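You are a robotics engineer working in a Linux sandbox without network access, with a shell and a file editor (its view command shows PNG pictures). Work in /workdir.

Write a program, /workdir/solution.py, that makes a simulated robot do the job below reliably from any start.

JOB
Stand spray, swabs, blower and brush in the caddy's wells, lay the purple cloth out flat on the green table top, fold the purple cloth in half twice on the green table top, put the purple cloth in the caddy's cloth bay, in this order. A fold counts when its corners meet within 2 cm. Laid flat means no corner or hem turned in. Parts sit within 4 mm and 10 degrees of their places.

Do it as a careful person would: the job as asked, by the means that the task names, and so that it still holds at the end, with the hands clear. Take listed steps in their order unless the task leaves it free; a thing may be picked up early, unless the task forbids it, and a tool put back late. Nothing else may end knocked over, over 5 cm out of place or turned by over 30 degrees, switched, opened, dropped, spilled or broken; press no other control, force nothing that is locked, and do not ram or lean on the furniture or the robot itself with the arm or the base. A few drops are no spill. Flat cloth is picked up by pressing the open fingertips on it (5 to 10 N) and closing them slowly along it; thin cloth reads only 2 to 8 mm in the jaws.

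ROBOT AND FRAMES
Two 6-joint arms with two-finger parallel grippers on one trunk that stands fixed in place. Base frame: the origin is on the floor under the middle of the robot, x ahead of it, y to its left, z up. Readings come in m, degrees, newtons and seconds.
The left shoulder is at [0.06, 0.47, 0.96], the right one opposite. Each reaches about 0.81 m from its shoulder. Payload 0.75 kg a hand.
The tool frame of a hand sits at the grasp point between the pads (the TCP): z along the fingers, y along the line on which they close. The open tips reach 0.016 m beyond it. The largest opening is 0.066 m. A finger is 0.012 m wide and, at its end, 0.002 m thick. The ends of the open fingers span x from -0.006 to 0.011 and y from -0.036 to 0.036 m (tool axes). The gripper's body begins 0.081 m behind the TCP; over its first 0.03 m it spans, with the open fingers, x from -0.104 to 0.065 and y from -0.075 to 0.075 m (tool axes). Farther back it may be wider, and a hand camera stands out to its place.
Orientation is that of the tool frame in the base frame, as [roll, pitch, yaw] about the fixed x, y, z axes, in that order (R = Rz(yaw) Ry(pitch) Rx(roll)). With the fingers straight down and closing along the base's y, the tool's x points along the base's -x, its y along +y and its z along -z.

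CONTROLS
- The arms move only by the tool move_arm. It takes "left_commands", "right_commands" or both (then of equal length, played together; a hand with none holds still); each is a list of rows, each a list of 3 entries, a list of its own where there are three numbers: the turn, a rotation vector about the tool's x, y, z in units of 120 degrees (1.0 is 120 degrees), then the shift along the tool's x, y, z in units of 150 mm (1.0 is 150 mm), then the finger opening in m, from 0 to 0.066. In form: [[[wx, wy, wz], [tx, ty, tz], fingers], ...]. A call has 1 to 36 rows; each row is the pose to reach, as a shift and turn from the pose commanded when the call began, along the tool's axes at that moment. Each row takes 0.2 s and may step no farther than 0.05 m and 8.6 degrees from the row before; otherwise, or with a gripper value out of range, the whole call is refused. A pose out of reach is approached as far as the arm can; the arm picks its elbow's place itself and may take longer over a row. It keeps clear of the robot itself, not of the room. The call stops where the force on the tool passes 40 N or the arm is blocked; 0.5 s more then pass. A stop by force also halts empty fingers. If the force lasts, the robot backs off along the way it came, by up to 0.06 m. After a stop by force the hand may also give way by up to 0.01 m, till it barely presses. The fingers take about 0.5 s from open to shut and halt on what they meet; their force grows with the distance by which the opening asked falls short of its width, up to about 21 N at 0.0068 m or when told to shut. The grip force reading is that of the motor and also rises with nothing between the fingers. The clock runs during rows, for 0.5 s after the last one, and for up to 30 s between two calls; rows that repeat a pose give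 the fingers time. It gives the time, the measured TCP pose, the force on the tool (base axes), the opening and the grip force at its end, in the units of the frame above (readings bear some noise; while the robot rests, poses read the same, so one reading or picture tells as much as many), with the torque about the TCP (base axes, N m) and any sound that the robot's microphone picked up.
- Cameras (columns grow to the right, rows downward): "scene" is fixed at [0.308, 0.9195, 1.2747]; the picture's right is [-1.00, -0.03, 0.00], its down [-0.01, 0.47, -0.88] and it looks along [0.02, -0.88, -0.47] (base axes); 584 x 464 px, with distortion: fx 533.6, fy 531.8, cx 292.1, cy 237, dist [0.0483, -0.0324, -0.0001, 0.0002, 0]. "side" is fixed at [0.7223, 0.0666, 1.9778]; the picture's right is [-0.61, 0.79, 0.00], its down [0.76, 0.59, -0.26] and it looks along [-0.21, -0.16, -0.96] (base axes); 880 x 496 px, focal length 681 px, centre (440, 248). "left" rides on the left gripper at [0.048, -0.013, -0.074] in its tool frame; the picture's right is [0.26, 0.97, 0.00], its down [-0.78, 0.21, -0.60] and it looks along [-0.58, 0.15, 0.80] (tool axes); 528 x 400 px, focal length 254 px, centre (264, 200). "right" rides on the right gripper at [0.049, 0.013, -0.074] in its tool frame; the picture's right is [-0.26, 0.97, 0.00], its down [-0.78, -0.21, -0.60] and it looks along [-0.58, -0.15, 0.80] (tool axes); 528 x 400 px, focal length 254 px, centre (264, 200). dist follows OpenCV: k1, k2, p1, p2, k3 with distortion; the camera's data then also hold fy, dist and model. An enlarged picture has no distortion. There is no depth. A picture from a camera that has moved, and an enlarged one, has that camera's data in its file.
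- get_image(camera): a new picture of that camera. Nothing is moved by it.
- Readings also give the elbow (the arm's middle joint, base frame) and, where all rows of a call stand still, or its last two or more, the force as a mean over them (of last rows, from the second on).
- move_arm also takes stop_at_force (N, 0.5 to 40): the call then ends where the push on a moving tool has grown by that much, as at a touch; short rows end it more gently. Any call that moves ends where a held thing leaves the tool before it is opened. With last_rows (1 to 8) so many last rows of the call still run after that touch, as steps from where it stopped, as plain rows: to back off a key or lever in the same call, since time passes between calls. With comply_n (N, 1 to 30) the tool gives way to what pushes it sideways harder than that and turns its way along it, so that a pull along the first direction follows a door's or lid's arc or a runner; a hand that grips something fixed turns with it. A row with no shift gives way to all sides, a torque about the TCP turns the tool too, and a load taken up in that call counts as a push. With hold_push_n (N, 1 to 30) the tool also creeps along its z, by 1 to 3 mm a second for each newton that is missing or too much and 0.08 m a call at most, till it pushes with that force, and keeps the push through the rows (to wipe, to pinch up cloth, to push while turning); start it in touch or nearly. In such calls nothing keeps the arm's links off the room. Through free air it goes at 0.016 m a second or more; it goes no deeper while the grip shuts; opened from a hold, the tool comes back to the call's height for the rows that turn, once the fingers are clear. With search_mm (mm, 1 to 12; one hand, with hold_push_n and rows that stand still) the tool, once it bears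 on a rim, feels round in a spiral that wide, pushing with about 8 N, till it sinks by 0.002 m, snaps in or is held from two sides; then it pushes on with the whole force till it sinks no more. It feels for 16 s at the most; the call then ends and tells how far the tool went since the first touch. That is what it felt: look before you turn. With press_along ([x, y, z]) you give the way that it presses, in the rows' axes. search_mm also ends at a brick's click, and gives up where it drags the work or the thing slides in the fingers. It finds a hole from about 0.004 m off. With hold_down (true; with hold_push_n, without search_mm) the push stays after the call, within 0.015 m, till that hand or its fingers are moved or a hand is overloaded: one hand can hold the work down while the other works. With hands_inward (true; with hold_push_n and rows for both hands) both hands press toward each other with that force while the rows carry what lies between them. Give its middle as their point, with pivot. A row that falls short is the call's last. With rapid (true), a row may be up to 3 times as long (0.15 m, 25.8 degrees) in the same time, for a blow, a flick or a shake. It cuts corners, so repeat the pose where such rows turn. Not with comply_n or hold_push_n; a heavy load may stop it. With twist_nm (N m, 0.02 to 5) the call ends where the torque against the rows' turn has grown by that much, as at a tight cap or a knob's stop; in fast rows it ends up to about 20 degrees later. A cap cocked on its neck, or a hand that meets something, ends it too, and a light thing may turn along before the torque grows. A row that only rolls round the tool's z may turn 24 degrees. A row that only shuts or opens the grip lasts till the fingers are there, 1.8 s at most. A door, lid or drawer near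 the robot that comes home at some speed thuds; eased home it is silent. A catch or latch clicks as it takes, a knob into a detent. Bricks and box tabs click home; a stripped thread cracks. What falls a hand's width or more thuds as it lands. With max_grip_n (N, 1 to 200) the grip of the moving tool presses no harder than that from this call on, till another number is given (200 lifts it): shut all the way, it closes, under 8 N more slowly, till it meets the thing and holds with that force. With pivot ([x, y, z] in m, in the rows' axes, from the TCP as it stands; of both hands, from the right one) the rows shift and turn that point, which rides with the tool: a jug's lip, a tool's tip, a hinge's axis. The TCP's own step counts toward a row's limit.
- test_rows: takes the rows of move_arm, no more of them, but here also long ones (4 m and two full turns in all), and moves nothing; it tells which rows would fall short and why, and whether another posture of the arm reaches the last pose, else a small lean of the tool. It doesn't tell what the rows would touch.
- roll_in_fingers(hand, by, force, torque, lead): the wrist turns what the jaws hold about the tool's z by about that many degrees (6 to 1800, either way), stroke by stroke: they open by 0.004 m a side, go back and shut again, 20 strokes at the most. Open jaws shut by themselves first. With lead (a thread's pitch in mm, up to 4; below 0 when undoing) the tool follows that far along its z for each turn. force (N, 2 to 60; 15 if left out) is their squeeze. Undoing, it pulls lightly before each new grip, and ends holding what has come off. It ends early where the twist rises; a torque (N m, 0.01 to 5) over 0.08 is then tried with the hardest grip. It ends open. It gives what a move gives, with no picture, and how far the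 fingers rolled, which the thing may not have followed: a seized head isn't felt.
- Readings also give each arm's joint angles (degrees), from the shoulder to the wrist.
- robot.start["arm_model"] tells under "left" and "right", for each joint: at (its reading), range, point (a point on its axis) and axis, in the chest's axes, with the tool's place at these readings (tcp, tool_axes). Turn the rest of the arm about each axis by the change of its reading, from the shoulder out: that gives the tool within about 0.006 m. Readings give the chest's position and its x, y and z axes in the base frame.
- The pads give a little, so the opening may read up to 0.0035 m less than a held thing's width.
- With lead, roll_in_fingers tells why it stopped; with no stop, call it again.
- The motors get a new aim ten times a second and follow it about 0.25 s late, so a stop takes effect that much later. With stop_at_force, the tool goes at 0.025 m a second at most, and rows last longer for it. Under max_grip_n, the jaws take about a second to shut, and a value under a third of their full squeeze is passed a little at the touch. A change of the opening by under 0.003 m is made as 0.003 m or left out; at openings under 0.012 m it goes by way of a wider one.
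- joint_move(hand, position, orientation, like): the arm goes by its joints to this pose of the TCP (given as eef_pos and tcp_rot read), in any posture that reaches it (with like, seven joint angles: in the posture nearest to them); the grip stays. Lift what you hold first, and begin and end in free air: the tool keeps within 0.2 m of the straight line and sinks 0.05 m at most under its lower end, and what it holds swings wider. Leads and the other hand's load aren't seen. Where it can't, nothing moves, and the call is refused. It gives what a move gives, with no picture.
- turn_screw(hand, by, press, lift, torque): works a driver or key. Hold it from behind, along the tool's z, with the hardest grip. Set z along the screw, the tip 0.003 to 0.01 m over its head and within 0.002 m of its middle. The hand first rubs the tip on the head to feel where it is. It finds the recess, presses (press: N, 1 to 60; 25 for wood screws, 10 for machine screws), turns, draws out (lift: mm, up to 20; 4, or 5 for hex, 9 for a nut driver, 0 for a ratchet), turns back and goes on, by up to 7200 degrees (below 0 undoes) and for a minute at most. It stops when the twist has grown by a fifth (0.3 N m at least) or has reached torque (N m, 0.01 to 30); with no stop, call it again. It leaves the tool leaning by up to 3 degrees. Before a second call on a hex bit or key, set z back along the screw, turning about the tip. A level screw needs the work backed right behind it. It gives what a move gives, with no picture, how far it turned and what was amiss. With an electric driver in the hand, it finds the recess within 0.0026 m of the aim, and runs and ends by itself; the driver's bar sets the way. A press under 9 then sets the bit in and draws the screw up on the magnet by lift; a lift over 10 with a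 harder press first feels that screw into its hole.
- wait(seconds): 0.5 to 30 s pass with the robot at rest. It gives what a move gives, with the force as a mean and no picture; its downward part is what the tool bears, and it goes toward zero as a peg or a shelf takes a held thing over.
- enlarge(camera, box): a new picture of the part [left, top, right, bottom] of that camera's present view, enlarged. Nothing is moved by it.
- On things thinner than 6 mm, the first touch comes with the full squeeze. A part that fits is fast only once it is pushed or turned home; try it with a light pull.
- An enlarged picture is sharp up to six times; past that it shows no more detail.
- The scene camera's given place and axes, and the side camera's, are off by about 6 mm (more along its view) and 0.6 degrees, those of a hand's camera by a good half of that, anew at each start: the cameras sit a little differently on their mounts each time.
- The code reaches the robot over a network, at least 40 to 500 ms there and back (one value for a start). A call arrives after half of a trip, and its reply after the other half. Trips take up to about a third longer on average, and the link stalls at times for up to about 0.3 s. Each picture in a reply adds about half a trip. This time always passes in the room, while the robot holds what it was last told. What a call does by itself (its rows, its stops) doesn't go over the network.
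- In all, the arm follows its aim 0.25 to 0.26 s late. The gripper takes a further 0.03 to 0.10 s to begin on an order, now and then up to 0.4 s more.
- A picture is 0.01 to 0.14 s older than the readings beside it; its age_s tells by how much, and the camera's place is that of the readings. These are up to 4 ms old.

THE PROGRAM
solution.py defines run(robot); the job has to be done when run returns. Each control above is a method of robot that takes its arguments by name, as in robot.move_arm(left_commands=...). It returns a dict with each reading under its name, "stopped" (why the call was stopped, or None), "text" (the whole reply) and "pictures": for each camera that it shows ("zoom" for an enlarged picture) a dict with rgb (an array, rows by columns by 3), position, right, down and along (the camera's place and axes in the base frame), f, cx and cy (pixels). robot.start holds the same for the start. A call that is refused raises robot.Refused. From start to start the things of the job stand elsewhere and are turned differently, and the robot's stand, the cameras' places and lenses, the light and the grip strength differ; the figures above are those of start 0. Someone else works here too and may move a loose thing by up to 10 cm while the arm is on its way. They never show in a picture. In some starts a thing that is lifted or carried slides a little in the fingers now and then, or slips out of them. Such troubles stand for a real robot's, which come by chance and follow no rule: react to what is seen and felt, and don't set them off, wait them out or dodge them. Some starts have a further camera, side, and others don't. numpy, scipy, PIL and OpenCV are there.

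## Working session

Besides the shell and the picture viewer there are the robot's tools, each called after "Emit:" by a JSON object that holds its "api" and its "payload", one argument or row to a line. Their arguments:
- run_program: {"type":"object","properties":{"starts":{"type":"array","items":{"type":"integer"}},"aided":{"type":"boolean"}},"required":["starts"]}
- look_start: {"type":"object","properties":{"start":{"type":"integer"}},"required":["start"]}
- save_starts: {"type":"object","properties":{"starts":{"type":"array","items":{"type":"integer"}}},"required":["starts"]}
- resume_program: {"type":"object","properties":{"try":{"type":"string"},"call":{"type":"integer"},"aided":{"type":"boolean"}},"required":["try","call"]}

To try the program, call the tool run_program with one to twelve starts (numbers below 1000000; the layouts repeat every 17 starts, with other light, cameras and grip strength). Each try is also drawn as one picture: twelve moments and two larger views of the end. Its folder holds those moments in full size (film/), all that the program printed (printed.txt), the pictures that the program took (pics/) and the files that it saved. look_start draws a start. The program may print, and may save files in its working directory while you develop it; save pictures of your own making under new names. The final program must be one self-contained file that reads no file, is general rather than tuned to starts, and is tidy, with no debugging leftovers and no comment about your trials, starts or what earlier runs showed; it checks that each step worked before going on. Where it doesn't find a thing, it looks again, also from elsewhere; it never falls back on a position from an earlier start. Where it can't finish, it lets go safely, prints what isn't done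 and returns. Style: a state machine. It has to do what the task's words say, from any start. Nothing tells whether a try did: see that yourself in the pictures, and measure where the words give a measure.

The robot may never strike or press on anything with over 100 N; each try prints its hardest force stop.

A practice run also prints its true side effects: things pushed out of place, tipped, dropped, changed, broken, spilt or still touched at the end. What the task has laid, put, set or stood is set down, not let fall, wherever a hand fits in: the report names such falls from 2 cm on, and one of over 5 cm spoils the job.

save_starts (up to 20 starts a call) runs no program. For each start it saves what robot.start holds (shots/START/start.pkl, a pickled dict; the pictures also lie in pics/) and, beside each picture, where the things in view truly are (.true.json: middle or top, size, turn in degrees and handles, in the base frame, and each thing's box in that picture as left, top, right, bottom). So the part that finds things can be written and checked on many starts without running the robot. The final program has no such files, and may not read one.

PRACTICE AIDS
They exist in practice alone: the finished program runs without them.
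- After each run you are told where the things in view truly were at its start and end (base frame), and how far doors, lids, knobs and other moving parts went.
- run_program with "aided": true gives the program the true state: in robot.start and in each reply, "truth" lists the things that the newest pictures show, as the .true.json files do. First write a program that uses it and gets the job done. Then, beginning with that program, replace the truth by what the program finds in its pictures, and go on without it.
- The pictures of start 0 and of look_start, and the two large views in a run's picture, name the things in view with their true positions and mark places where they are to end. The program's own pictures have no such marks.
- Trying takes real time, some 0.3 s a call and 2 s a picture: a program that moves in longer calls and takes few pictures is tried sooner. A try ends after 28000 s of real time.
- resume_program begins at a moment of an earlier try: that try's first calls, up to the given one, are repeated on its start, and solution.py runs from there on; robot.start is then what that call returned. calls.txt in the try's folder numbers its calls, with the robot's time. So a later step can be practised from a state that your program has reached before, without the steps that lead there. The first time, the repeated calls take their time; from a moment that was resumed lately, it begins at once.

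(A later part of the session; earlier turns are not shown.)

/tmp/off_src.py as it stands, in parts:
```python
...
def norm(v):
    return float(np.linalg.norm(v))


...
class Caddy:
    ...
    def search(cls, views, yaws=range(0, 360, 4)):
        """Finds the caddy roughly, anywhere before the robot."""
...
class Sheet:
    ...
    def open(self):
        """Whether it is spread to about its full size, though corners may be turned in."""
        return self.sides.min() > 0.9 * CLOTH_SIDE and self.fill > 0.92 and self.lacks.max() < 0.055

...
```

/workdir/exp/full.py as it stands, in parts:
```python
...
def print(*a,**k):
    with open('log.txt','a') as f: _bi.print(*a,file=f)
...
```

```bash
cd /workdir; sed -n 268,315p src/f_cloth.py; cat src/g_spread.py
```

```text
        self.pressing(hand, [(away * w, w) for w in np.r_[np.linspace(0.014, self.GAP + 0.006, 4), self.GAP + 0.006]], 6)

    def release(self, *hands):
        """Opens shut fingers just a little, so that they push no cloth aside, and raises them."""
        shut = [hand for hand in hands if self.arms[hand].opening < 0.02]
        if shut:
            self.rig.set_fingers(dict.fromkeys(shut, 0.02), rows=2)
        self.rise(0.08, *hands)

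    def pressable(self, places, yaws, gap, turning=0):
        """A hand that can press on these places, turning on the way to the last, and its axes; or None."""
        for hand in HANDS[::-1]:
            for yaw in sorted(yaws, key=lambda yaw: abs(wrap(yaw + turning / 2 - self.arms[hand].bearing(places[0])))):
                for R in self.levels(hand, places[:1], yaw, gap):
                    if self.can_press(hand, places[-1:], spin(turning) @ R, gap):
                        return hand, R
        return None

    def slide(self, hand, by, turning=0):
        """Slides and turns the cloth on which the hand presses, and lifts the hand."""
        arm = self.arms[hand]
        goal = arm.pose.tip[:2] + by
        for angle in turning, 0:
            rest = goal - arm.pose.tip[:2]
            count = min(int(max(norm(rest) / 0.012, abs(angle) / 4)) + 1, 36)
            if norm(rest) > 0.004 or angle:
                self.pressing(hand, [(np.r_[rest, angle] * (i + 1) / count, arm.opening) for i in range(count)], 3)
        self.rise(0.04, hand)

    def drag(self, start, by, turning=0):
        """Presses on a spot of the cloth and slides it over the table, as far as one hand gets."""
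        for share in (1, 0.7, 0.4):
            found = self.pressable([start, start + share * by], range(0, 360, 30), self.GAP, share * turning)
            if found:
                self.site.use(found[0])
                self.touch(found[0], tip_pose(at(start, TABLE_Z), found[1]), self.GAP, 3, within=0.01)
                self.slide(found[0], share * by, share * turning)
                self.middle = self.middle + share * by
                return
        raise Trouble("no hand gets to that part of the cloth")

    def smooth(self, place, outward):
        """One fingertip pins the cloth at a place while the other sweeps outward just over it. Returns whether it could."""
        for way in heading(outward) + np.array([0, 20, -20, 40, -40]):
            out = direction(way)
            found = self.pressable([place + OPEN / 2 * out], (way + 90, way - 90), OPEN)
            if found and self.can_press(found[0], [place], found[1], 0.0):
                hand, R = found[0], turn(np.radians(3) * np.cross(at(out, 0), UP)) @ found[1]
# ------------------------------------------------------------------ laying the cloth out flat

class Spreader:
    """Opens the cloth: hangs it from two corners and draws it onto the table over the near edge."""

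    def __init__(self, hands):
        self.hands, self.site, self.arms = hands, hands.site, hands.arms
        self.smoothed = []      # the corners that were smoothed since the cloth was laid: (place, what it lacked)
        self.tried = []         # the pairs of places at which the cloth could not be lifted
        self.shifts = 0         # how often it was slid since it was lifted
        self.hanging = False    # whether it may hang over the table's edge from the hands

    @property
    def edge(self):
        return max(self.site.table.low[0], Site.STAND_X) + 0.007

    @property
    def brink(self):
        """The x at which the cloth hangs before it is drawn onto the table."""
        return max(self.edge - 0.06, Site.STAND_X + 0.022)

    @property
    def wall(self):
        """The y at which the caddy begins."""
        return self.site.caddy.pose.point(np.r_[Caddy.HALF, 0] * [[1, -1, 0], [-1, -1, 0]])[:, 1].min()

    @property
    def lane(self):
        """The y along which the left hand draws the cloth, past the caddy."""
        return self.wall - 0.046

    def choose_pairs(self, cloth):
        """Pairs of corners for the left and the right hand, the likeliest ends of one hem first.

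        Best, the cloth lies to the right of the way from one to the other: it is then laid with the same face up.
        Of a cloth that was laid before, the left hem is taken: what the hands spoilt then comes to hang free.
        """
        ways = (160, 55), (55, -55), (-160, -55), (125, -125), (90, -90)
        pairs = [(cloth.extreme(a, 0.03), cloth.extreme(b, 0.03)) for a, b in ways]
        if cloth.area < 0.3 * CLOTH_SIDE ** 2:
            left, right = cloth.extreme(80, 0.06), cloth.extreme(-110, 0.075)
            far = cloth.between(left, right)
            pairs = [(far, right), (left, far)][::1 if far.quality > 0.1 else -1] + [(left, right)] + pairs
        pairs = [(left, right) for left, right in pairs if 0.1 < norm(left.tip - right.tip) < 1.08 * CLOTH_SIDE]
        return sorted(pairs, key=lambda pair: sum(norm(pair[0].tip - a) + norm(pair[1].tip - b) < 0.04 for a, b in self.tried))

    def plan_pinches(self, left, right):
        """For each hand a pose to take its corner in, and how it turns to bring the hem in line; or None.

        The jaws close along the hem, so that the hem stays straight between the hands.
        """
        line, choices = unit(right.tip - left.tip), []
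        for hand, corner, aside in zip(HANDS, (left, right), (0.0, 0.24)):
            hem = max((side * hem for hem in corner.hems for side in (-1, 1)), key=lambda hem: hem @ line)
            way, arm, yaws = heading(hem if corner.quality > 0.3 else line), self.arms[hand], []
            by = wrap(-90 - way)
            for side, off in itertools.product((90, -90), (0, -15, 15, -30, 30)):
                first = wrap(way + side + off - arm.bearing(corner.tip))
                last = first + arm.bearing(corner.tip) + by - arm.bearing((self.edge + 0.2, self.lane - aside))
                if abs(first) < 158 and abs(last) < 150:
                    yaws.append(((off / 25) ** 2 + (first / 250) ** 2 + (last / 100) ** 2, way + side + off))
            choices.append([(cost, pose, by) for cost, pose in itertools.islice(self.hands.pinches(hand, corner, yaws), 16)])
            if not choices[-1]:
                return None
        pairs = sorted(itertools.product(*choices), key=lambda pair: pair[0][0] + pair[1][0])
        return next(((a[1:], b[1:]) for a, b in pairs[:120] if self.hands.apart(a[1].shifted(0.04 * UP), b[1])), None)

    def shift_for(self, cloth, corners):
        """A slide and turn that keep the cloth on the free table and let the hands take two corners; or None."""
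        steps, front = np.arange(-0.4, 0.4, 0.02), self.site.caddy.pose.p[0] - Caddy.HALF[0]
        moves = []
        for angle in (0, -15, 15, -30, 30):
            shifts = np.array(list(itertools.product(steps, steps, [angle])))
            points = cloth.moved(cloth.outline[::10], (0, 0, angle)) + shifts[:, None, :2]
            moves += list(shifts[(points[..., 0].min(1) > max(self.edge, Site.STAND_X + 0.03) + 0.006)
                                 & ((points - (front, self.wall)).min(2).max(1) < -0.015)])

        def moved(move):
            return [Corner(cloth.moved(corner.tip, move), direction(heading(corner.inward) + move[2]), corner.quality)
                    for corner in corners]

        def strain(move):
            reaches = [norm(corner.tip - arm.shoulder[:2]) for corner, arm in zip(moved(move), self.arms.values())]
            return (0.05 * norm(move[:2]) + (move[2] / 200) ** 2
                    + 10 * norm(np.maximum(np.subtract(reaches, (0.59, 0.66)), 0)) ** 2)

        def works(move):
            return self.plan_pinches(*moved(move))

        first = next(filter(works, sorted(moves, key=strain)[:16]), None)
        if first is None:
            return None
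        move = np.mean([move for move in moves if norm(move - first) < 0.03 and works(move)], axis=0)
        return move if norm(move) > 0.012 else None

    def shift(self, cloth, move):
        """Slides and turns the whole cloth, by a spot from which it trails along like that."""
        DEV.show("   shift", move)  # DEV
        self.shifts += 1
        way = unit(move[:2])
        ahead = 0.55 * ((cloth.outline - cloth.middle) @ way).max()
        aside = np.clip(0.14 * cloth.area * np.radians(move[2]) / max(norm(move[:2]), 0.01), -0.09, 0.09)
        spot = cloth.inside(cloth.middle + ahead * way + aside * direction(heading(way) - 90), 0.03)
        self.hands.drag(spot, cloth.moved(spot, move) - spot, move[2])

    def hang(self, corners, plan):
        """Lifts the cloth by two corners and stretches it. Returns the hands' axes and their distance."""
        hands = self.hands
        hands.make_way()
        for hand, corner, (pose, _) in zip(HANDS, corners, plan):
            hands.pinch(hand, pose, corner.inward)
        a, b = (self.arms[hand].pose.tip[:2] for hand in HANDS)
        goal, by, way = np.array([self.edge + 0.1, self.lane - 0.02]), wrap(-90 - heading(b - a)), []
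        for share, height in ((0.05, 0.1), (0.3, 0.2), (0.65, 0.29), (1, 0.34)):
            tip = at(a + share * (goal - a), TABLE_Z + height)
            line = at(direction(heading(b - a) + share * by), 0) * min(norm(b - a), 0.21)
            axes = [spin(share * own) @ steeper(pose.R, 45 - 25 * share) for pose, own in plan]
            way.append(hands.both_aloft((tip, tip + line), axes))
        hands.together(way)
        return axes, hands.stretch() - 0.004

    def lay(self, axes, span, overturned):
        """Draws the hanging cloth onto the table, away from the robot; the table's edge opens what is curled under."""
        hands, edge, brink = self.hands, self.edge, self.brink
        if brink < edge:
            way, far = [(brink, 0.34), (brink, 0.2), (brink, 0.06), (edge + 0.02, 0.04), (edge + 0.1, 0.03)], edge + 0.325
        else:
            way = [(brink + x, height) for x, height in ((0, 0.34), (0, 0.3), (0.05, 0.22), (0.13, 0.13), (0.22, 0.05))]
            far = brink + 0.315

        def places(x):
            return [np.array([x, self.wall - 0.03 - hands.GAP - aside]) for aside in (0, span)]

        for x in np.arange(far, way[-1][0], -0.012):
            level = [hands.level_like(hand, [place, place + (0, 0.025 * side)], R)
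                     for hand, place, R, side in zip(HANDS, places(x), axes, (1, -1))]
            if all(R is not None for R in level):
                end = [tip_pose(at(place, TABLE_Z + 0.012), R) for place, R in zip(places(x), level)]
                if hands.apart(*end):
                    break
        else:
            x, overturned = way[-1][0] + 0.04, True
            end = hands.both_aloft([at(place, TABLE_Z + 0.016) for place in places(x)], axes)
        DEV.snap("hang", "scene")  # DEV
        self.hanging = True
        hands.together([hands.both_aloft([at(place, TABLE_Z + height) for place in places(mark)], axes)
                        for mark, height in way] + [[pose.shifted(0.012 * UP) for pose in end], end])
        self.hanging = False
        DEV.snap("laid"); DEV.show("   laid", overturned, "short %.3f" % (far - x), "t", DEV.time)  # DEV
        hands.middle = np.mean(places(x - 0.1), 0)
        for hand, outward in () if overturned else (("right", direction(-90)), ("left", direction(90))):
            hands.unpinch(hand, outward)
        DEV.snap("unpinched")  # DEV
        hands.release("right")
        self.draw_on(places(x - 0.008), np.array([far - x, 0]))

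    def draw_on(self, places, rest):
        """Takes the left hand off the hem between two places; if it was too short, the right draws the cloth on."""
        hands, pose = self.hands, None
        for share in (0.5, 0.65, 0.8, 1) if norm(rest) > 0.01 else ():
            place = places[0] + share * (places[1] - places[0])
            poses = (tip_pose(at(place, TABLE_Z), R) for yaw in (0, 15, 30, 50)
                     for R in hands.levels("right", [place, place + rest], yaw))
            pose = next((pose for pose in poses if all(hands.apart(self.arms["left"].pose.shifted(a * UP), pose.shifted(b * UP))
                                                       for a, b in ((0, 0), (0, 0.1), (0.06, 0)))), None)
            if pose:
                hands.touch("right", pose, hands.GAP, 3)
                break
        hands.release("left")
        if pose:
            hands.slide("right", rest)
            hands.middle = hands.middle + rest

    def open_out(self, cloth):
        """One step toward an open cloth: slides it within reach, or hangs and lays it."""
        over = self.edge + 0.004 - cloth.outline[:, 0].min()
        if over > 0 and self.shifts < 5:
            hangs = np.ptp(cloth.outline[cloth.outline[:, 0] < self.edge + 0.004, 1])
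            self.shift(cloth, np.array([min(over + 0.03 + 0.3 * hangs, 0.12), 0, 0]))
            return
        pairs = self.choose_pairs(cloth)
        for may_shift in self.shifts < 3, self.shifts < 6:
            for left, right in pairs:
                plan = self.plan_pinches(left, right)
                DEV.show("   pair", DEV.which(self.site, left), DEV.which(self.site, right), plan is not None)  # DEV
                if plan:
                    self.tried.append((left.tip, right.tip))
                    self.shifts = 0
                    overturned = (cloth.middle - left.tip) @ direction(heading(right.tip - left.tip) + 90) > 0
                    axes, span = self.hang((left, right), plan)
                    if span > CLOTH_SIDE - 0.025:   # these are opposite corners: it would only be laid doubled
                        self.put_down()
                    else:
                        self.lay(axes, span, overturned)
                    self.tried, self.smoothed = [], []
                    return
                by = self.shift_for(cloth, (left, right)) if may_shift else None
                if by is not None:
                    self.shift(cloth, by)
                    return
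        self.shifts = 0
        self.shift(cloth, at(np.array([self.edge + 0.17, self.lane - 0.15]) - cloth.middle, -20))

    def rough_corners(self, sheet):
        """The corners that are turned in, and that smoothing has not yet failed to help."""
        rough = []
        for k, tip in enumerate(sheet.corners if sheet.open else []):
            before = [lack for way, lack in self.smoothed if way @ unit(tip - sheet.middle) > 0.8]
            helped = not before or len(before) < 3 and sheet.lacks[k] < before[-1] - 0.004
            if helped and sheet.lacks[k] > Sheet.ROUND:
                rough.append(k)
        return rough

    def smooth(self, cloth, sheet):
        """Sweeps the rough corners outward, from behind where their tips lie if they are turned in."""
        done, corners = False, self.rough_corners(sheet)
        for k in corners:
            out, first = unit(sheet.corners[k] - sheet.middle), max(2 * sheet.lacks[k] + 0.018, 0.045)
            if self.hands.smooth(sheet.corners[k] - first * out, out):
                DEV.show("   smoothed", k, "%.3f" % first)  # DEV
                if first > 0.062:
                    self.hands.smooth(sheet.corners[k] - 0.048 * out, out)
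                self.smoothed.append((out, sheet.lacks[k]))
                done = True
        if not done and sheet.outline[:, 1].max() > self.wall - 0.09:
            self.shift(cloth, np.array([0, self.wall - 0.11 - sheet.outline[:, 1].max(), 0]))
        elif not done:
            self.smoothed += [(unit(sheet.corners[k] - sheet.middle), 0.0) for k in corners]

    def put_down(self):
        """Lets go of the cloth, wherever the hands are; a hand that holds it aloft first lays it on the table."""
        hands, hanging, self.hanging = self.hands, self.hanging, False
        aloft = [hand for hand, arm in self.arms.items() if hands.holds(hand) and (hanging or arm.pose.tip[2] > TABLE_Z + 0.06)]
        for hand, arm in self.arms.items():
            arm.aim = arm.read
            if hand not in aloft[-1:] and (arm.opening < 0.02 or arm.pose.tip[2] < TABLE_Z + 0.1):
                hands.release(hand)
        if hands.span() < 0.3:
            hands.part()
        for hand in aloft[-1:]:
            arm, y = self.arms[hand], self.lane - (0.03 if hand == "left" else 0.15)
            start = self.edge + 0.08
            end = np.clip(arm.shoulder[0] + np.sqrt(max(0.69 ** 2 - (arm.shoulder[1] - y) ** 2, 0)), start, start + 0.14)
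            self.site.use(hand)
            self.site.move(hand, hands.aloft(hand, at(arm.pose.tip, TABLE_Z + 0.34), steeper(arm.pose.R, 10)),
                           *[hands.aloft(hand, at((x, y), TABLE_Z + height), hand_axes(arm.bearing((x, y))))
                             for x, height in ((start, 0.34), (0.4 * start + 0.6 * end, 0.12), (end, 0.025))])
            hands.release(hand)
            hands.middle = np.array([(start + end) / 2, y])
```

```bash
cd /workdir; cat src/e_clothsight.py; cat src/dev.py; cat exp/full.py exp/res.py exp/r1.py exp/r2.py; cat build.py; nproc; ls states
```

```text
# ------------------------------------------------------------------ seeing the cloth

CLOTH_Z = TABLE_Z + 0.002
CLOTH_SIDE = 0.31


def purpleness(view):
    """Near 1 on the cloth, 0 off it, passing through one half at its edge."""
    r, g, b, _ = shares(view.rgb * (view.balance / view.balance.mean()), 0.6)
    near = ndimage.binary_dilation(ndimage.binary_opening((b - g > 0.05) & (r - g > 0.015)), iterations=4)
    return np.clip(0.5 + ((r + b) / 2 - g - 0.01) / 0.08, 0, 1) * near


class Corner:
    """A point of the cloth's outline that sticks out."""

    def __init__(self, tip, inward, quality):
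        self.tip, self.inward, self.quality = tip, inward, quality

    @property
    def hems(self):
        return [direction(heading(self.inward) + side) for side in (-45, 45)]


class Footprint:
    """Where the cloth lies: the part of a level plane that no view shows bare."""

    def __init__(self, views, middle, half, cell=0.001, z=CLOTH_Z):
        self.views, self.cell, self.origin, self.z = views, cell, np.asarray(middle)[:2] - half, z
        steps = np.arange(int(2 * half / cell)) * cell
        grid = np.stack(np.broadcast_arrays(self.origin[0] + steps[None], self.origin[1] + steps[:, None], z), -1)
        self.layers = np.array([view.sample(purpleness(view), grid) for view in views])
        self.seen = np.array([view.sample(~view.hidden, grid) > 0.99 for view in views])
        self.pictures = [view.sample(view.rgb, grid) for view in views]
        self.known = self.seen.any(0)
        level = np.where(self.seen, self.layers, 1).min(0) * self.known
        labels, count = ndimage.label(ndimage.binary_closing(level > 0.5, iterations=2))
        sizes = np.bincount(labels.ravel())[1:]
        self.mask = ndimage.binary_fill_holes(labels == 1 + sizes.argmax()) if count else labels > 0
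        self.area = self.mask.sum() * cell ** 2
        self.found = self.area > 3e-4
        if self.found:
            contour = max(cv2.findContours(np.uint8(self.mask), cv2.RETR_EXTERNAL, cv2.CHAIN_APPROX_NONE)[0], key=len)
            self.outline = self.evenly(self.origin + contour[:, 0] * cell)
            self.middle = self.origin + np.array(ndimage.center_of_mass(self.mask))[::-1] * cell

    def registered_views(self):
        """The views, each shifted by the few millimetres that make it agree with the others on a flat outline."""
        widths, seen = self.margins
        shared = seen.all(0)
        if shared.mean() < 0.5:
            return self.views
        views = []
        for view, own in zip(self.views, widths[:, shared] - widths[:, shared].mean(0)):
            shift = least_squares(lambda d: self.normals[shared] @ d - own, [0, 0], loss="cauchy", f_scale=0.001).x
            views.append(view.placed(view.pose.shifted(at(-np.clip(shift, -0.005, 0.005), 0))))
        return views

    @staticmethod
    def evenly(points):
        """The closed line again, counter-clockwise, with a point every millimetre."""
        points = ndimage.gaussian_filter1d(points, 1.0, axis=0, mode="wrap")
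        if cv2.contourArea(np.float32(points), True) < 0:
            points = points[::-1]
        points = np.r_[points, points[:1]]
        length = np.r_[0, np.cumsum(np.linalg.norm(np.diff(points, axis=0), axis=1))]
        marks = np.arange(0, length[-1], 0.001)
        return np.c_[np.interp(marks, length, points[:, 0]), np.interp(marks, length, points[:, 1])]

    def read(self, image, points):
        cells = (np.asarray(points, float) - self.origin) / self.cell
        return ndimage.map_coordinates(np.asarray(image, np.float32), [cells[..., 1], cells[..., 0]], order=1)

    @property
    def unseen(self):
        """The points of the outline beyond which nothing was seen."""
        return self.outline[self.read(ndimage.binary_erosion(self.known, iterations=3), self.outline) < 0.5]

    def normals(self):
        along = np.roll(self.outline, -5, 0) - np.roll(self.outline, 5, 0)
        return np.c_[along[:, 1], -along[:, 0]] / np.maximum(np.linalg.norm(along, axis=1, keepdims=True), 1e-9)

    def rim(self, by):
        """Points, a centimetre apart, that lie so far outside the outline."""
        return self.outline[::10] + by * self.normals[::10]

    def margins(self):
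        """For each view and each point of the outline: how far out the cloth shows, and whether that was seen."""
        strips = self.outline[:, None] + np.arange(-0.003, 0.015, 0.001)[:, None] * self.normals[:, None]
        return (np.array([self.read(layer, strips).sum(1) * 0.001 for layer in self.layers]),
                np.array([self.read(seen, strips).min(1) > 0.5 for seen in self.seen]))

    def blur(self):
        """For each point of the outline, how far the views disagree on it. They agree only at the table's level."""
        widths, seen = self.margins
        spread = np.where(seen, widths, 0).max(0) - np.where(seen, widths, 1).min(0)
        return ndimage.median_filter(np.maximum(spread, 0), 9, mode="wrap")

    def inside(self, point, depth):
        """The place nearest to a point that lies so deep within the outline, or as deep as any."""
        depths = ndimage.distance_transform_edt(self.mask) * self.cell
        places = self.origin + np.argwhere(depths >= min(depth, 0.8 * depths.max()))[:, ::-1] * self.cell
        return places[np.linalg.norm(places - point, axis=1).argmin()]

    def moved(self, points, move):
        """Where points of the cloth get to when it is slid and turned by (x, y, degrees)."""
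        return self.middle + move[:2] + (points - self.middle) @ spin(move[2])[:2, :2].T

    def index(self, point):
        return int(np.linalg.norm(self.outline - point, axis=1).argmin())

    def extreme(self, facing, within=0.02):
        """The point that sticks out farthest toward a heading, or a likely true corner near it."""
        i = int((self.outline @ direction(facing)).argmax())
        tip = self.outline[i]
        near = [corner for corner in self.corners if norm(corner.tip - tip) < (within if corner.quality > 0.1 else 0.02)]
        blunt = Corner(tip, unit(self.outline.take([i - 30, i + 30], 0, mode="wrap").mean(0) - tip), 0.0)
        return max(near, key=lambda corner: corner.quality - 5 * norm(corner.tip - tip), default=blunt)

    def between(self, a, b):
        """The likeliest true corner to the left of the way from one corner to another."""
        aside = heading(b.tip - a.tip) + 90
        likely = (corner for corner in self.corners
                  if corner.quality > 0.1 and (corner.tip - a.tip) @ direction(aside) > 0.03 and norm(corner.tip - b.tip) > 0.1)
        return next(likely, None) or self.extreme(aside)

    def corners(self, leg=22):
        """The points that stick out, the likeliest true corner first."""
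        line, count = self.outline, len(self.outline)
        before, after = line - np.roll(line, 12, 0), np.roll(line, -12, 0) - line
        bend = np.arctan2(before[:, 0] * after[:, 1] - before[:, 1] * after[:, 0], (before * after).sum(1))
        peaks = np.nonzero((bend > 0.7) & (bend == ndimage.maximum_filter1d(bend, 21, mode="wrap")))[0]
        corners = []
        for i in peaks:
            sides, crooked = [], 0.0
            for sign in (-1, 1):
                points = line[(i + sign * np.arange(4, leg + 1)) % count]
                way = np.linalg.svd(points - points.mean(0))[2][0]
                way *= np.sign(way @ (points[-1] - points[0]))
                crooked = max(crooked, np.std((points - points.mean(0)) @ [way[1], -way[0]]))
                sides.append((points.mean(0), way))
            (p, a), (q, b) = sides
            angle = np.degrees(np.arccos(np.clip(a @ b, -1, 1)))
            if not 30 < angle < 140:
                continue
            tip = p + a * np.linalg.solve(np.c_[a, -b], q - p)[0]
            blunt = max(np.linalg.norm(line - tip, axis=1).min() - 0.002, 0)
            faults = [(angle - 90) / 12, blunt / 0.002, crooked / 0.0012,
                      self.raised(tip, a, b) / 0.004, self.uneven(tip, a, b) / 0.08]
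            corners.append(Corner(tip, unit(a + b), np.exp(-0.5 * norm(faults) ** 2)))
        return sorted(corners, key=lambda c: -c.quality)

    def raised(self, tip, a, b):
        """How much the views disagree about a corner's two edges: they agree only at the table's level."""
        worst = 0.0
        for along, other in ((a, b), (b, a)):
            out = -unit(other - along * (other @ along))
            strip = tip + np.arange(0.002, 0.02, 0.002)[:, None, None] * along + np.arange(-0.003, 0.015, 0.001)[:, None] * out
            widths = [self.read(layer, strip).sum(1).mean() * 0.001
                      for layer, seen in zip(self.layers, self.seen) if self.read(seen, strip).min() > 0.5]
            if widths:
                worst = max(worst, np.ptp(widths))
        return worst

    def uneven(self, tip, a, b):
        """How much the shade varies within a corner; a single flat layer is evenly lit."""
        u, v = np.meshgrid(*[np.arange(0.004, 0.024, 0.001)] * 2)
        patch = tip + u[..., None] * a + v[..., None] * b
        shades = [self.read(cv2.GaussianBlur(picture[..., 1], (0, 0), 1.0), patch)
                  for picture, seen in zip(self.pictures, self.seen) if self.read(seen, patch).min() > 0.5]
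        return float(np.median([s.std() / (s.mean() + 5) for s in shades])) if shades else 0.1


class Sheet:
    """The four-sided shape of cloth that lies open or folded. Its corners run counter-clockwise."""

    ROUND = 0.008       # how much a corner may lack without being turned in
    # after one fold and after two: the range of the shorter sides, of the longer ones, and what a corner may lack
    FOLDED = {1: ((0.14, 0.163), (0.27, 0.324), 0.011), 2: ((0.12, 0.164), (0.12, 0.164), 0.009)}

    def __init__(self, cloth):
        angle = cv2.minAreaRect(np.float32(cloth.outline))[2]
        lines = [self.hem(cloth, angle + 90 * k) for k in range(4)]
        self.corners = np.array([np.linalg.solve([a[0], b[0]], [a[1], b[1]]) for a, b in zip(lines[-1:] + lines, lines)])
        self.sides = np.linalg.norm(np.roll(self.corners, -1, 0) - self.corners, axis=1)
        self.area, self.fill = cloth.area, cloth.area / cv2.contourArea(np.float32(self.corners))
        self.outline, self.normals = cloth.outline, cloth.normals
        # how much is missing at each corner
        self.lacks = np.array([((cloth.outline - tip) @ unit(self.middle - tip)).min() for tip in self.corners])
        self.raised = np.array([np.sort(cloth.blur.take(cloth.index(tip) + np.arange(-25, 26), mode="wrap"))[-18] for tip in self.corners])  # DEV

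    @staticmethod
    def hem(cloth, facing):
        """The straight side that faces about this way: its outward normal, and its offset along that."""
        points = cloth.outline[cloth.normals @ direction(facing) > 0.8]
        if len(points) < 20:
            return direction(facing), (cloth.outline @ direction(facing)).max()
        normals = direction(facing + np.arange(-12, 12.1, 0.5)).T
        offsets = normals @ points.T
        marks = offsets.max(1)[:, None] - np.arange(0, 0.03, 0.001)
        beyond = offsets[:, None] - marks[..., None]
        support = np.exp(-0.5 * (beyond / 0.002) ** 2).sum(2) - (beyond > 0.005).sum(2)
        i, j = np.unravel_index(support.argmax(), support.shape)
        return normals[i], marks[i, j] + np.mean(beyond[i, j][abs(beyond[i, j]) < 0.004])

    @property
    def middle(self):
        return self.corners.mean(0)

    @property
    def open(self):
        """Whether it is spread to about its full size, though corners may be turned in."""
        return self.sides.min() > 0.9 * CLOTH_SIDE and self.fill > 0.92 and self.lacks.max() < 0.055

    def flat(self, slack):
        return (self.sides.min() > 0.95 * CLOTH_SIDE - slack and self.area ** 0.5 > CLOTH_SIDE - 0.004 - slack / 2
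                and self.lacks.max() < self.ROUND + slack)

    def folded(self, times, slack):
        """Whether it has the size of the cloth folded in half so often; layers that don't meet make it larger."""
        *ranges, lack = self.FOLDED[times]
        pairs = sorted((self.sides[::2], self.sides[1::2]), key=sum)
        return (self.fill > 0.9 and self.lacks.max() < lack + slack
                and all(low - slack < pair.min() and pair.max() < high + slack for pair, (low, high) in zip(pairs, ranges)))

    def side_facing(self, way):
        """The number of the side that faces most this way. Side k runs from corner k to the next."""
        return int(np.argmax([unit(self.on_side(k) - self.middle) @ way for k in range(4)]))

    def on_side(self, k, share=0.5):
        return self.corners[k % 4] + share * (self.corners[(k + 1) % 4] - self.corners[k % 4])

    def moved_onto(self, cloth, by, edge):
        """The same shape after a slide of about `by`, fitted to as much of it as lies beyond the table's edge."""
        def placed(x, points):
            return self.middle + by + x[:2] + (points - self.middle) @ spin(x[2] * 200)[:2, :2].T

        keep = np.nonzero(self.outline[:, 0] + by[0] > edge + 0.03)[0][::4]
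        depth = (ndimage.distance_transform_edt(cloth.mask) - ndimage.distance_transform_edt(~cloth.mask)) * cloth.cell
        x = np.zeros(3)
        for scale in (0.01, 0.002):
            x = least_squares(lambda x: cloth.read(depth, placed(x, self.outline[keep])), x, loss="cauchy",
                              f_scale=scale, diff_step=None, jac="3-point", x_scale=0.01).x
        other = copy.copy(self)
        other.corners, other.outline = placed(x, self.corners), placed(x, self.outline)
        other.misfit = np.percentile(abs(cloth.read(depth, other.outline[keep])), 85)
        return other
import time as _time, builtins as _bi, traceback as _tb
class TimeUp(BaseException): pass
import pickle as _pickle, base64 as _b64, zlib as _zlib
np.set_printoptions(precision=4, suppress=True, linewidth=220)
class _Dev:
    def __init__(s): s.calls=0; s.time=0; s.truth={}; s.n=0; s.log=[]; s.t=0
    def attach(s, robot):
        s.robot=robot; s.fixed=None
        for t in robot.start.get('truth',[]): s.truth[t['name']]=t
    def show(s,*a): print(*a, flush=True)
    def snap(s, tag, cam='side', centre=None, half=0.33):
        p=s.fixed.get(cam)
        if p is None: return
        v=View(dict(p,rgb=np.zeros((1,1,3),'u1'))); H,W=p['shape']
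        c=np.array(centre if centre is not None else s.centre)
        q=v.project(np.array([c+[a*half*.75,b*half*.75,z] for a in(-1,1) for b in(-1,1) for z in ((0,) if cam=='side' else (0,.3))]))
        lo=np.clip(q.min(0),0,[W,H]); hi=np.clip(q.max(0),0,[W,H])
        r=s.robot.enlarge(camera=cam,box=[int(lo[0]),int(lo[1]),int(hi[0]),int(hi[1])])
        for t in r.get('truth',[]): s.truth[t['name']]=t
        z=View(r['pictures']['zoom']); im=z.rgb
        if cam=='side':
            g=np.linspace(half,-half,440); im=z.sample(im,np.stack(np.broadcast_arrays(c[0]+g[:,None],c[1]+g[None],.745),-1))
        else: im=cv2.resize(im,(556,440))
        s.save(tag,im)
        t=s.truth.get('purple cloth')
        if t and 'truth' in r: print('  snap',s.n-1,tag,np.array(t['own_corners']).tolist(),t['lies_open'],t['top_z'],{k:v for k,v in t.items() if k not in('name','centre','corners','top_z','own_corners','lies_open','box')})
    def save(s,tag,im):
        cv2.imwrite('d%03d_%s.png'%(s.n,tag),np.clip(im,0,255).astype('u1')[...,::-1] if im.ndim==3 else np.clip(im,0,255).astype('u1')); s.n+=1
    def view(s,tag,v,**extra):
        d=dict(png=cv2.imencode('.png',v.rgb)[1],p=v.pose.p,R=v.pose.R,f=v.f,centre=v.centre,hidden=np.packbits(v.hidden),truth=dict(s.truth),**extra)
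        if hasattr(v,'hand'): d.update(hp=v.hand.p,hR=v.hand.R,q=v.q,width=v.width,arm=v.arm.name,rp=v.read.p,rR=v.read.R,balance=getattr(v,'balance',None))
        s.t+=1; s.keep('v%03d_%s'%(s.t,tag),d)
    def keep(s,name,obj):
        open(name+'.pkl','wb').write(_pickle.dumps(obj))
DEV=_Dev()
def dev_state(site):
    st=site.rig.robot.start if not hasattr(site,'start0') else site.start0
    st0={k:v for k,v in st.items() if k not in('pictures','text')}; st0['pictures']={c:dict({k:v for k,v in p.items() if k!='rgb'},shape=p['rgb'].shape[:2] if 'shape' not in p else p['shape'],rgb=np.zeros((1,1,3),'u1')) for c,p in st['pictures'].items()}
    return dict(start=st0,errors={h:a.errors for h,a in site.arms.items()},caddy=site.caddy.place,table=(site.table.low,site.table.high),fingers={h:np.packbits(m) for h,m in site.fingers.items()},balance=site.balance)
def dev_site(robot):
    """A surveyed Site: from the embedded state when resuming, else by surveying."""
    DEV.attach(robot)
    if STATE is None or robot.start.get('time_s',1)==0:
        DEV.fixed={c:dict({k:v for k,v in p.items() if k!='rgb'},shape=p['rgb'].shape[:2]) for c,p in robot.start['pictures'].items()}
        site=Site(Rig(robot)); site.survey(); DEV.keep('state',dev_state(site))
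    else:
        here=np.array(robot.get_image(camera='scene')['pictures']['scene']['position']); now=robot.start
        S=min(_pickle.loads(_zlib.decompress(_b64.b64decode(STATE))),key=lambda S:norm(S['start']['pictures']['scene']['position']-here))
        for h in HANDS: S['start']['pictures'][h]['rgb']=np.zeros((400,528,3),'u1')
        class _R: start=S['start']
        rig=Rig(_R); rig.robot=robot
        if 'left_eef_pos' not in now: now=robot.wait(seconds=.5)
        rig.note(now); site=Site(rig); site.start0=S['start']; DEV.fixed=S['start']['pictures']
        for h,a in rig.arms.items():
            a.errors=S['errors'][h]; a.aim=a.read; a.opening=OPEN if a.width>.06 else (0.0 if now[h+'_finger_force']>3 or a.width<.008 else a.width)
            site.fingers[h]=np.unpackbits(S['fingers'][h])[:400*528].reshape(400,528)>0
        site.balance=S.get('balance',site.balance); site.caddy=Caddy(*S['caddy']); site.table=Table.__new__(Table); site.table.low,site.table.high=S['table']; DEV.keep('state',S)
    DEV.centre=np.array([(site.table.low[0]+site.table.high[0])/2-.03,site.caddy.pose.p[1]-.44,.74])
    return site
def load_view(path):
    d=_pickle.load(open(path,'rb')); v=View.__new__(View); v.rgb=cv2.imdecode(d['png'],1); v.pose=Pose(d['p'],d['R']); v.f=d['f']; v.centre=d['centre']
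    H,W=v.rgb.shape[:2]; v.hidden=np.unpackbits(d['hidden'])[:H*W].reshape(H,W)>0; v.d=d
    v.balance=d.get('balance'); v.balance=np.ones(3,'f') if v.balance is None else v.balance; v.paints=None
    if 'hp' in d: v.hand=Pose(d['hp'],d['hR']); v.q=d['q']; v.width=d['width']; v.read=Pose(d['rp'],d['rR'])
    return v
def dev_foot(tag,fp,site=None,marks=(),size=440):
    im=np.clip(np.where(fp.seen[0][...,None],fp.pictures[0],np.where(fp.seen[-1][...,None],fp.pictures[-1],fp.pictures[len(fp.pictures)//2]))*1.25,0,255).astype('u1').copy()
    px=lambda p:tuple(np.round((np.asarray(p)[:2]-fp.origin)/fp.cell).astype(int))
    if fp.found:
        for p,b in list(zip(fp.outline,fp.blur))[::2]: cv2.circle(im,px(p),1,(255,255,255) if b<.003 else (255,128,0) if b<.006 else (255,0,0),-1)
    if site is not None and 'purple cloth' in DEV.truth:
        for p in DEV.mine(site,DEV.truth['purple cloth']['own_corners']): cv2.circle(im,px(p),5,(255,255,0),1)
    for a,b in marks: cv2.arrowedLine(im,px(a),px(b),(0,255,255),2,tipLength=.1)
    im=np.ascontiguousarray(im.transpose(1,0,2)[::-1,::-1]); n=im.shape[0]
    for c in (fp.corners if fp.found else []):
        q=n-1-np.array(px(c.tip))[::-1]; cv2.putText(im,'%d'%(c.quality*100),tuple(int(t) for t in q-[6,4]),0,.5,(255,40,40),2 if c.quality>.2 else 1)
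    DEV.save(tag,cv2.resize(im,(size,size),interpolation=cv2.INTER_AREA))
def _mine(site,p):
    if 'yellow cleaning caddy' in DEV.truth: c=DEV.truth['yellow cleaning caddy']['centre']
    else: c=np.round((site.caddy.place[:2]-[0,.04])/.05)*.05+[0,.04]
    return site.caddy.pose.point(np.array(p)-[c[0],c[1],.74])
DEV.mine=_mine; DEV.foot=dev_foot
TN={'spray':'blue spray bottle','swabs':'white swab pot','blower':'red dust blower','brush':'dusting brush'}
class Spy:
    def __init__(s,r): s.r=r; s.start=r.start; s.Refused=r.Refused; s.n=0
    def __getattr__(s,n):
        f=getattr(s.r,n)
        def g(**k):
            if _time.time()>getattr(DEV,'deadline',1e18): raise TimeUp()
            o=f(**k); s.n+=1; DEV.calls=s.n
            if isinstance(o,dict):
                for t in o.get('truth',[]) or []: DEV.truth[t['name']]=t
                DEV.time=o.get('time_s',getattr(DEV,'time',0))
                snd=[l for l in o.get('text','').splitlines() if 'sound' in l or 'heard' in l]
                if o.get('stopped') or snd: print('   !!',n,str(o.get('stopped'))[:110],snd)
            return o
        return g
def _things(site,names):
    o=[]
    for n in names:
        t=DEV.truth.get(TN[n]); th=site.things[n]
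        o.append('%s %.2f %s'%(n,th.fit,((th.along(th.shape.height/2)-DEV.mine(site,t['centre']))*1e3).round().astype(int) if t else th.foot.round(3)))
    print('   notice',' | '.join(o))
def _offset(n):
    t=DEV.truth.get(TN[n]); c=DEV.truth.get('yellow cleaning caddy')
    if not t or not c: return ''
    w=Caddy(*c['centre'][:2],np.radians(c['yaw']+90)).well(n)
    return 'true %s %s'%(((np.array(t['centre'])-[0,0,SHAPES[n].height/2]-w)*1e3).round().astype(int),t['tilt'])
DEV.things=_things; DEV.offset=_offset

def _scanned(site,fp,views,tag='scan'):
    for v in views: DEV.view(tag,v,scan=DEV.n,caddy=site.caddy.place,table=(site.table.low,site.table.high))
    t=DEV.truth.get('purple cloth'); DEV.foot(tag,fp,site)
    if not fp.found: print('   scan: nothing'); return
    print('   %s d%03d area %.2f'%(tag,DEV.n-1,fp.area/CLOTH_SIDE**2),'' if not len(fp.unseen) else 'PART%d'%len(fp.unseen),*([] if not t else ['open',t['lies_open'],(DEV.mine(site,t['own_corners'])*1e3-[0,0,740]).round().astype(int).tolist()]))
def _which(site,c):
    t=DEV.truth.get('purple cloth')
    if not t: return 'q%.2f'%c.quality
    d=np.linalg.norm(DEV.mine(site,t['own_corners'])[:,:2]-c.tip,axis=1); return '#%d+%d q%.2f'%(d.argmin(),d.min()*1e3,c.quality)
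DEV.scanned=_scanned; DEV.which=_which

def _sheet(site,s):
    t=DEV.truth.get('purple cloth'); r=lambda a:(np.array(a)*1e3).round().astype(int).tolist()
    if s.fill>.85 and s.sides.min()>.12: print('     sheet',r(s.sides),'fill %.2f'%s.fill,'lacks',r(s.lacks),'raised',r(s.raised),'at',r(s.corners[s.corners.sum(1).argmin()]),*([] if not t else ['pairs',sorted(r([norm(np.subtract(a,b)) for a,b in itertools.combinations(t['own_corners'],2)]))]))
def _way(F,way):
    if not getattr(DEV,'ways',0): return
    for pair in way: print('     ',*['%s y%4.0f l%3.0f %s %s%s'%((p.tip*1e3-[0,0,740]).round().astype(int),lean_and_yaw(p.R)[1],np.degrees(norm(lean_and_yaw(p.R)[0])),np.degrees(np.arctan2(p.R[:2,2],-p.R[2,2])).round().astype(int),'' if F.hands.clear(p,0.) else 'HIT',''if F.site.allows(h,p,opening=0.,margin=1.4) else 'FAR') for h,p in zip(HANDS,pair)],'' if F.hands.apart(*pair) else 'CLASH')
DEV.sheet=_sheet; DEV.way=_way

def _moved(H,tag):
    """True shifts of the corners across the ridge since the hands pressed, and their distances from the ridge line."""
    if 'purple cloth' not in DEV.truth: return
    DEV.robot.get_image(camera='scene'); C=DEV.mine(H.site,DEV.truth['purple cloth']['own_corners'])[:,:2]
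    a,b=(arm.pose.tip[:2] for arm in H.arms.values()); n=direction(heading(b-a)+90); d=(C-a)@n; o=np.lexsort((d,((C-a)@(b-a)/norm(b-a)**2>.5)))
    if tag is None: DEV.order=o
    print('      ',tag or 'pressed',(d[DEV.order]*1e3).round().astype(int),'w',[x.width for x in H.arms.values()])
DEV.moved=_moved

def _close(F,tag):
    p=DEV.fixed.get('scene')
    if p is None: return
    v=View(dict(p,rgb=np.zeros((1,1,3),'u1'))); H,W=p['shape']
    c=np.mean([a.pose.tip[:2] for a in F.arms.values()],0)
    q=v.project(np.array([[c[0]+a,c[1]+b,z] for a in(-.1,.17) for b in(-.08,.08) for z in(.74,.94)]))
    lo=np.clip(q.min(0),0,[W,H]); hi=np.clip(q.max(0),0,[W,H])
    r=DEV.robot.enlarge(camera='scene',box=[int(lo[0]),int(lo[1]),int(hi[0]),int(hi[1])]); DEV.save(tag,cv2.resize(r['pictures']['zoom']['rgb'],(556,440)))
    t=[t for t in r.get('truth',[]) if t['name']=='purple cloth']
    if t: print('  close',DEV.n-1,tag,((DEV.mine(F.site,t[0]['own_corners'])-F.arms['right'].pose.tip)*1e3).round().astype(int).tolist())
def _mid(F,way):
    if not hasattr(DEV,'deadline') or abs(way[-1][0].tip[1]-way[-1][1].tip[1])<.08: return
    DEV.close(F,'far'); n=2 if len(way)>7 else 1
    for k in range(2):
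        F.hands.together(way[3:3+n],step=.02); del way[3:3+n]; DEV.close(F,'mid'); n=1
DEV.close=_close; DEV.mid=_mid
MINUTES=58
def print(*a,**k):
    with open('log.txt','a') as f: _bi.print(*a,file=f)
class DevJob(Job):
    slack=.004
    def next_thing(self):
        s=super().next_thing()
        if s==self.finish and AGAIN:
            print('FINISHED'); DEV.trail.append('FINISHED'); self.stowed=False; return self.fetch
        return s
AGAIN=True
def dev_job(robot):
    robot=Spy(robot); DEV.attach(robot); DEV.t0=_time.time(); DEV.deadline=DEV.t0+60*MINUTES; DEV.trail=[]
    DEV.fixed={c:dict({k:v for k,v in p.items() if k!='rgb'},shape=p['rgb'].shape[:2]) for c,p in robot.start['pictures'].items()}
    return robot,DevJob(robot)
def dev_state_hook(job,state):
    site=job.site
    if site.table is not None:
        DEV.centre=np.array([(site.table.low[0]+site.table.high[0])/2-.03,site.caddy.pose.p[1]-.36,.74])
        if state.__name__=='inspect' and 'inspect' not in DEV.trail: DEV.keep('state',dev_state(site))
    DEV.trail.append(state.__name__)
    print(state.__name__,job.name or '','call',DEV.calls,'t',DEV.time,'real %.1f'%((_time.time()-DEV.t0)/60))
DEV.state=dev_state_hook
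def run(robot):
    robot,job=dev_job(robot); end='done'
    try: job.run(job.survey)
    except GiveUp as e: end='GIVEUP %s'%e
    except TimeUp: end='TIMEUP'
    except Exception: end='CRASH'; print(_tb.format_exc())
    cloth=[s for s in DEV.trail if s in('spread','smooth','fold','stow','recover','fetch','give_up','FINISHED')]
    _bi.print(end,len(job.stocker.seated),' '.join(cloth),'calls',DEV.calls,'real %.0f'%((_time.time()-DEV.t0)/60)); print('END',end)
# resumed job: FOLDS = folds done so far, STEPS = how many states to run
def dev_resume(robot,folds,steps):
    robot=Spy(robot); site=dev_site(robot); DEV.t0=_time.time(); DEV.trail=['inspect']
    job=Job.__new__(Job); Job.__init__.__globals__['Site'],keep=(lambda rig:site),Site
    Job.__init__.__globals__['Rig'],keep2=(lambda r:None),Rig
    job.__init__(robot); Job.__init__.__globals__['Site']=keep; Job.__init__.__globals__['Rig']=keep2
    for n in SHAPES: site.things[n]=Thing(n,site.caddy.well(n,Caddy.FLOOR_Z)); job.stocker.seated.append(n)
    DEV.job=job; job.folds=folds; robot.get_image(camera='scene'); job.hands.middle=DEV.mine(site,DEV.truth['purple cloth']['centre'])[:2]
    def hook(job,state):
        DEV.trail.append(state.__name__)
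        if len(DEV.trail)>steps+1: raise TimeUp()
        print(state.__name__,'call',DEV.calls,'real %.1f'%((_time.time()-DEV.t0)/60))
    DEV.state=hook
    try: job.run(job.inspect)
    except TimeUp: pass
def run(robot):
    print('clock',_time.strftime('%H:%M:%S')); dev_resume(robot,1,5); print('clock',_time.strftime('%H:%M:%S'))
def run(robot): dev_resume(robot,2,3)
"""build.py [--final] [--state (embeds states/*.pkl)] [exp.py]: joins src/ into solution.py"""
import sys,glob,re,base64,zlib,pickle
a=sys.argv[1:]; final='--final' in a; state=None
if '--state' in a: state=base64.b64encode(zlib.compress(pickle.dumps([pickle.load(open(f,'rb')) for f in glob.glob('/workdir/states/*.pkl')]))).decode()
exp=[x for x in a if x.endswith('.py')]
parts=[open(f).read().rstrip()+'\n' for f in sorted(glob.glob('/workdir/src/[a-z]_*.py'))]
s='\n\n'.join(parts)
if final: s=''.join(l for l in s.splitlines(True) if not l.rstrip().endswith('# DEV'))
else:
    s+='\n\nSTATE=%r\n'%state+open('/workdir/src/dev.py').read()
    for e in exp: s+='\n\n'+open(e).read()
open('/workdir/solution.py','w').write(s); compile(s,'solution.py','exec'); print('built',len(s.splitlines()),'lines')
2
0.pkl
051_11.pkl
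12.pkl
2.pkl
3.pkl
4.pkl
8.pkl
```

```bash
cd /workdir; ls runs | awk -F_ '{print $1}' | uniq -c | tail -32 | tr '\n' ' '; echo; cat > /tmp/sq.py <<'E'
import glob,re,ast,numpy as np,itertools,os
for f in sorted(glob.glob('/workdir/runs/0[6-9]*/')):
    p=f+'log.txt' if os.path.exists(f+'log.txt') else f+'printed.txt'
    if not os.path.exists(p): continue
    last=None
    for l in open(p):
        m=re.search(r'scan d(\d+) area ([\d.]+).*open \w+ (\[\[.*\]\])',l)
        if m:
            C=np.array(ast.literal_eval(m[3])); d=max(np.linalg.norm(a-b) for a,b in itertools.combinations(C,2))
            if d<62: print(f.split('/')[-2],'d'+m[1],m[2],'max %d'%d,(C-np.r_[C[:,:2].mean(0).round(),0]).astype(int).tolist(),C[:,:2].mean(0).round())
E
python /tmp/sq.py
```

```text
      1 063       1 064       1 065       1 066       1 067       1 068       1 069       1 070       1 071       1 072       1 073       1 074       1 075       1 076      12 077       1 078       1 079       1 080       1 081       1 082       1 083      12 084       1 085       1 086       1 087       1 088       1 089       1 090       1 091       1 092      12 093      12 094 
```

```bash
cd /workdir; grep -h "scan d" runs/094_start37/log.txt | tail -4; ls runs/083*/ | head -30 | tr '\n' ' '; grep -l "pairs" runs/*/log.txt runs/*/printed.txt 2>/dev/null | wc -l
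```

```text
   scan d021 area 0.70  open 0.69 [[396, -323, 1], [620, -108, 10], [344, -27, 1], [241, -91, -44]]
   scan d022 area 0.79  open 0.77 [[521, -342, 1], [712, -95, 10], [430, -25, 1], [299, -121, 1]]
   scan d023 area 0.81  open 0.79 [[462, -363, 1], [696, -157, 10], [437, -24, 1], [296, -104, 1]]
   scan d027 area 0.64  open 0.63 [[350, -141, 1], [494, -292, 1], [485, -252, 2], [626, -66, 1]]
calls.txt d000_w0.046.png d001_w0.032.png d002_w0.018.png d003_w0.png d004_up.png d005_down.png d006_end.png film film.png pics printed.txt solution.py state.pkl 62
```

```bash
cd /workdir; cat > /tmp/sq.py <<'E'
import glob,re,ast,numpy as np,itertools,os
for f in sorted(glob.glob('/workdir/runs/0[4-9]*/')):
    p=f+'log.txt' if os.path.exists(f+'log.txt') else f+'printed.txt'
    if not os.path.exists(p): continue
    last=None
    for l in open(p):
        m=re.search(r'(\w+) d(\d+) area ([\d.]+).*open \S+ (\[\[.*\]\])',l)
        if m:
            C=np.array(ast.literal_eval(m[4])); d=max(np.linalg.norm(a-b) for a,b in itertools.combinations(C,2))
            if d<62: print(f.split('/')[-2],m[1],'d'+m[2],m[3],'max %d'%d,(C-np.r_[C[:,:2].mean(0).round(),0]).astype(int)[np.argsort(C[:,2],kind='stable')].tolist(),C[:,:2].mean(0).round().astype(int))
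E
python /tmp/sq.py
```

```text
051_start11 scan d010 0.26 max 48 [[35, 4, 1], [-13, -1, 1], [-12, -2, 2], [-11, -3, 3]] [ 307 -154]
051_start11 scan d013 0.26 max 22 [[12, -2, 5], [-7, -1, 5], [2, -4, 7], [-8, 7, 7]] [431  50]
051_start3 scan d019 0.29 max 40 [[3, 2, 2], [13, -14, 2], [-19, 11, 4], [5, 0, 5]] [ 302 -165]
051_start7 scan d015 0.27 max 33 [[-13, 4, 5], [19, -2, 5], [7, -13, 5], [-11, 13, 6]] [382  40]
061_start11 scan d004 0.27 max 23 [[2, -12, 1], [13, 2, 1], [-4, 6, 1], [-10, 4, 3]] [ 293 -148]
063_start11 scan d005 0.27 max 20 [[11, 3, 1], [-9, 8, 1], [0, -5, 1], [-1, -7, 2]] [ 300 -161]
064_start11 scan d005 0.27 max 27 [[8, 5, 1], [-8, 15, 1], [3, -10, 1], [-1, -11, 2]] [ 300 -152]
064_start11 scan d010 0.27 max 16 [[3, 4, 5], [-10, 5, 6], [4, -3, 7], [2, -4, 8]] [446  42]
066_start11 scan d005 0.28 max 45 [[26, -12, 1], [1, -5, 1], [-13, 11, 1], [-14, 7, 2]] [ 299 -155]
068_start11 scan d008 0.26 max 39 [[13, -2, 1], [4, -2, 2], [8, -3, 11], [-24, 7, 12]] [ 500 -175]
068_start11 scan d013 0.28 max 30 [[-5, 4, 5], [16, 1, 5], [2, -3, 14], [-13, -3, 15]] [451  29]
069_start11 scan d010 0.26 max 19 [[-7, -2, 1], [8, 1, 1], [6, -1, 2], [-7, 1, 14]] [ 502 -164]
075_start11 scan d000 0.26 max 19 [[-7, -2, 1], [8, 1, 1], [6, -1, 2], [-7, 1, 14]] [ 502 -164]
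075_start11 scan d007 0.23 max 20 [[10, 1, 5], [4, 3, 5], [-9, 2, 5], [-4, -7, 18]] [563  56]
077_start18 scan d023 0.27 max 19 [[1, 0, 1], [0, -8, 3], [-1, 11, 9], [1, -2, 12]] [ 501 -201]
077_start18 scan d028 0.23 max 25 [[-13, 2, 4], [3, -3, 5], [0, 1, 8], [10, 0, 15]] [554  -3]
077_start20 scan d019 0.26 max 20 [[-4, -2, 2], [8, 0, 5], [9, -1, 13], [-11, 3, 13]] [ 512 -149]
077_start20 scan d024 0.23 max 22 [[-5, -3, 5], [-3, 5, 5], [14, 1, 16], [-7, -4, 18]] [561  53]
077_start21 scan d025 0.26 max 25 [[3, -3, 1], [-2, -8, 1], [-7, 13, 14], [6, -4, 15]] [ 515 -138]
077_start22 scan d029 0.28 max 32 [[-18, 4, 1], [10, 16, 1], [12, -8, 3], [-3, -10, 6]] [ 519 -146]
077_start31 scan d037 0.27 max 40 [[10, 1, 2], [-8, -14, 9], [-20, 14, 17], [18, -1, 19]] [ 472 -173]
084_start23 scan d020 0.26 max 33 [[8, -5, 1], [1, 5, 1], [-11, -3, 1], [2, 3, 31]] [ 433 -193]
084_start23 scan d024 0.26 max 39 [[5, -9, 5], [2, 5, 5], [-1, 2, 5], [-8, 3, 40]] [532   6]
084_start30 scan d020 0.27 max 58 [[-6, -5, 1], [8, -7, 4], [25, 22, 8], [-25, -9, 10]] [ 526 -146]
090_start11 scan d000 0.26 max 19 [[-7, -2, 1], [8, 1, 1], [6, -1, 2], [-7, 1, 14]] [ 502 -164]
093_start18 scan d027 0.26 max 21 [[-7, 6, 0], [-2, -9, 1], [0, -8, 1], [8, 9, 7]] [ 489 -194]
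093_start18 scan d031 0.27 max 51 [[-1, -19, 5], [-6, -7, 5], [4, -4, 6], [5, 32, 8]] [576   4]
093_start31 scan d027 0.24 max 22 [[-12, -4, 1], [1, -2, 1], [10, 0, 1], [0, 8, 1]] [ 473 -146]
093_start31 scan d031 0.24 max 43 [[-12, 22, 4], [-18, -3, 5], [19, -9, 6], [11, -9, 10]] [455  52]
094_start41 scan d021 0.27 max 50 [[-4, -25, 1], [4, -10, 1], [-10, 10, 2], [11, 23, 2]] [ 486 -134]
094_start41 scan d022 0.26 max 50 [[-5, -24, 1], [3, -10, 1], [-10, 10, 2], [10, 24, 2]] [ 418 -204]
```

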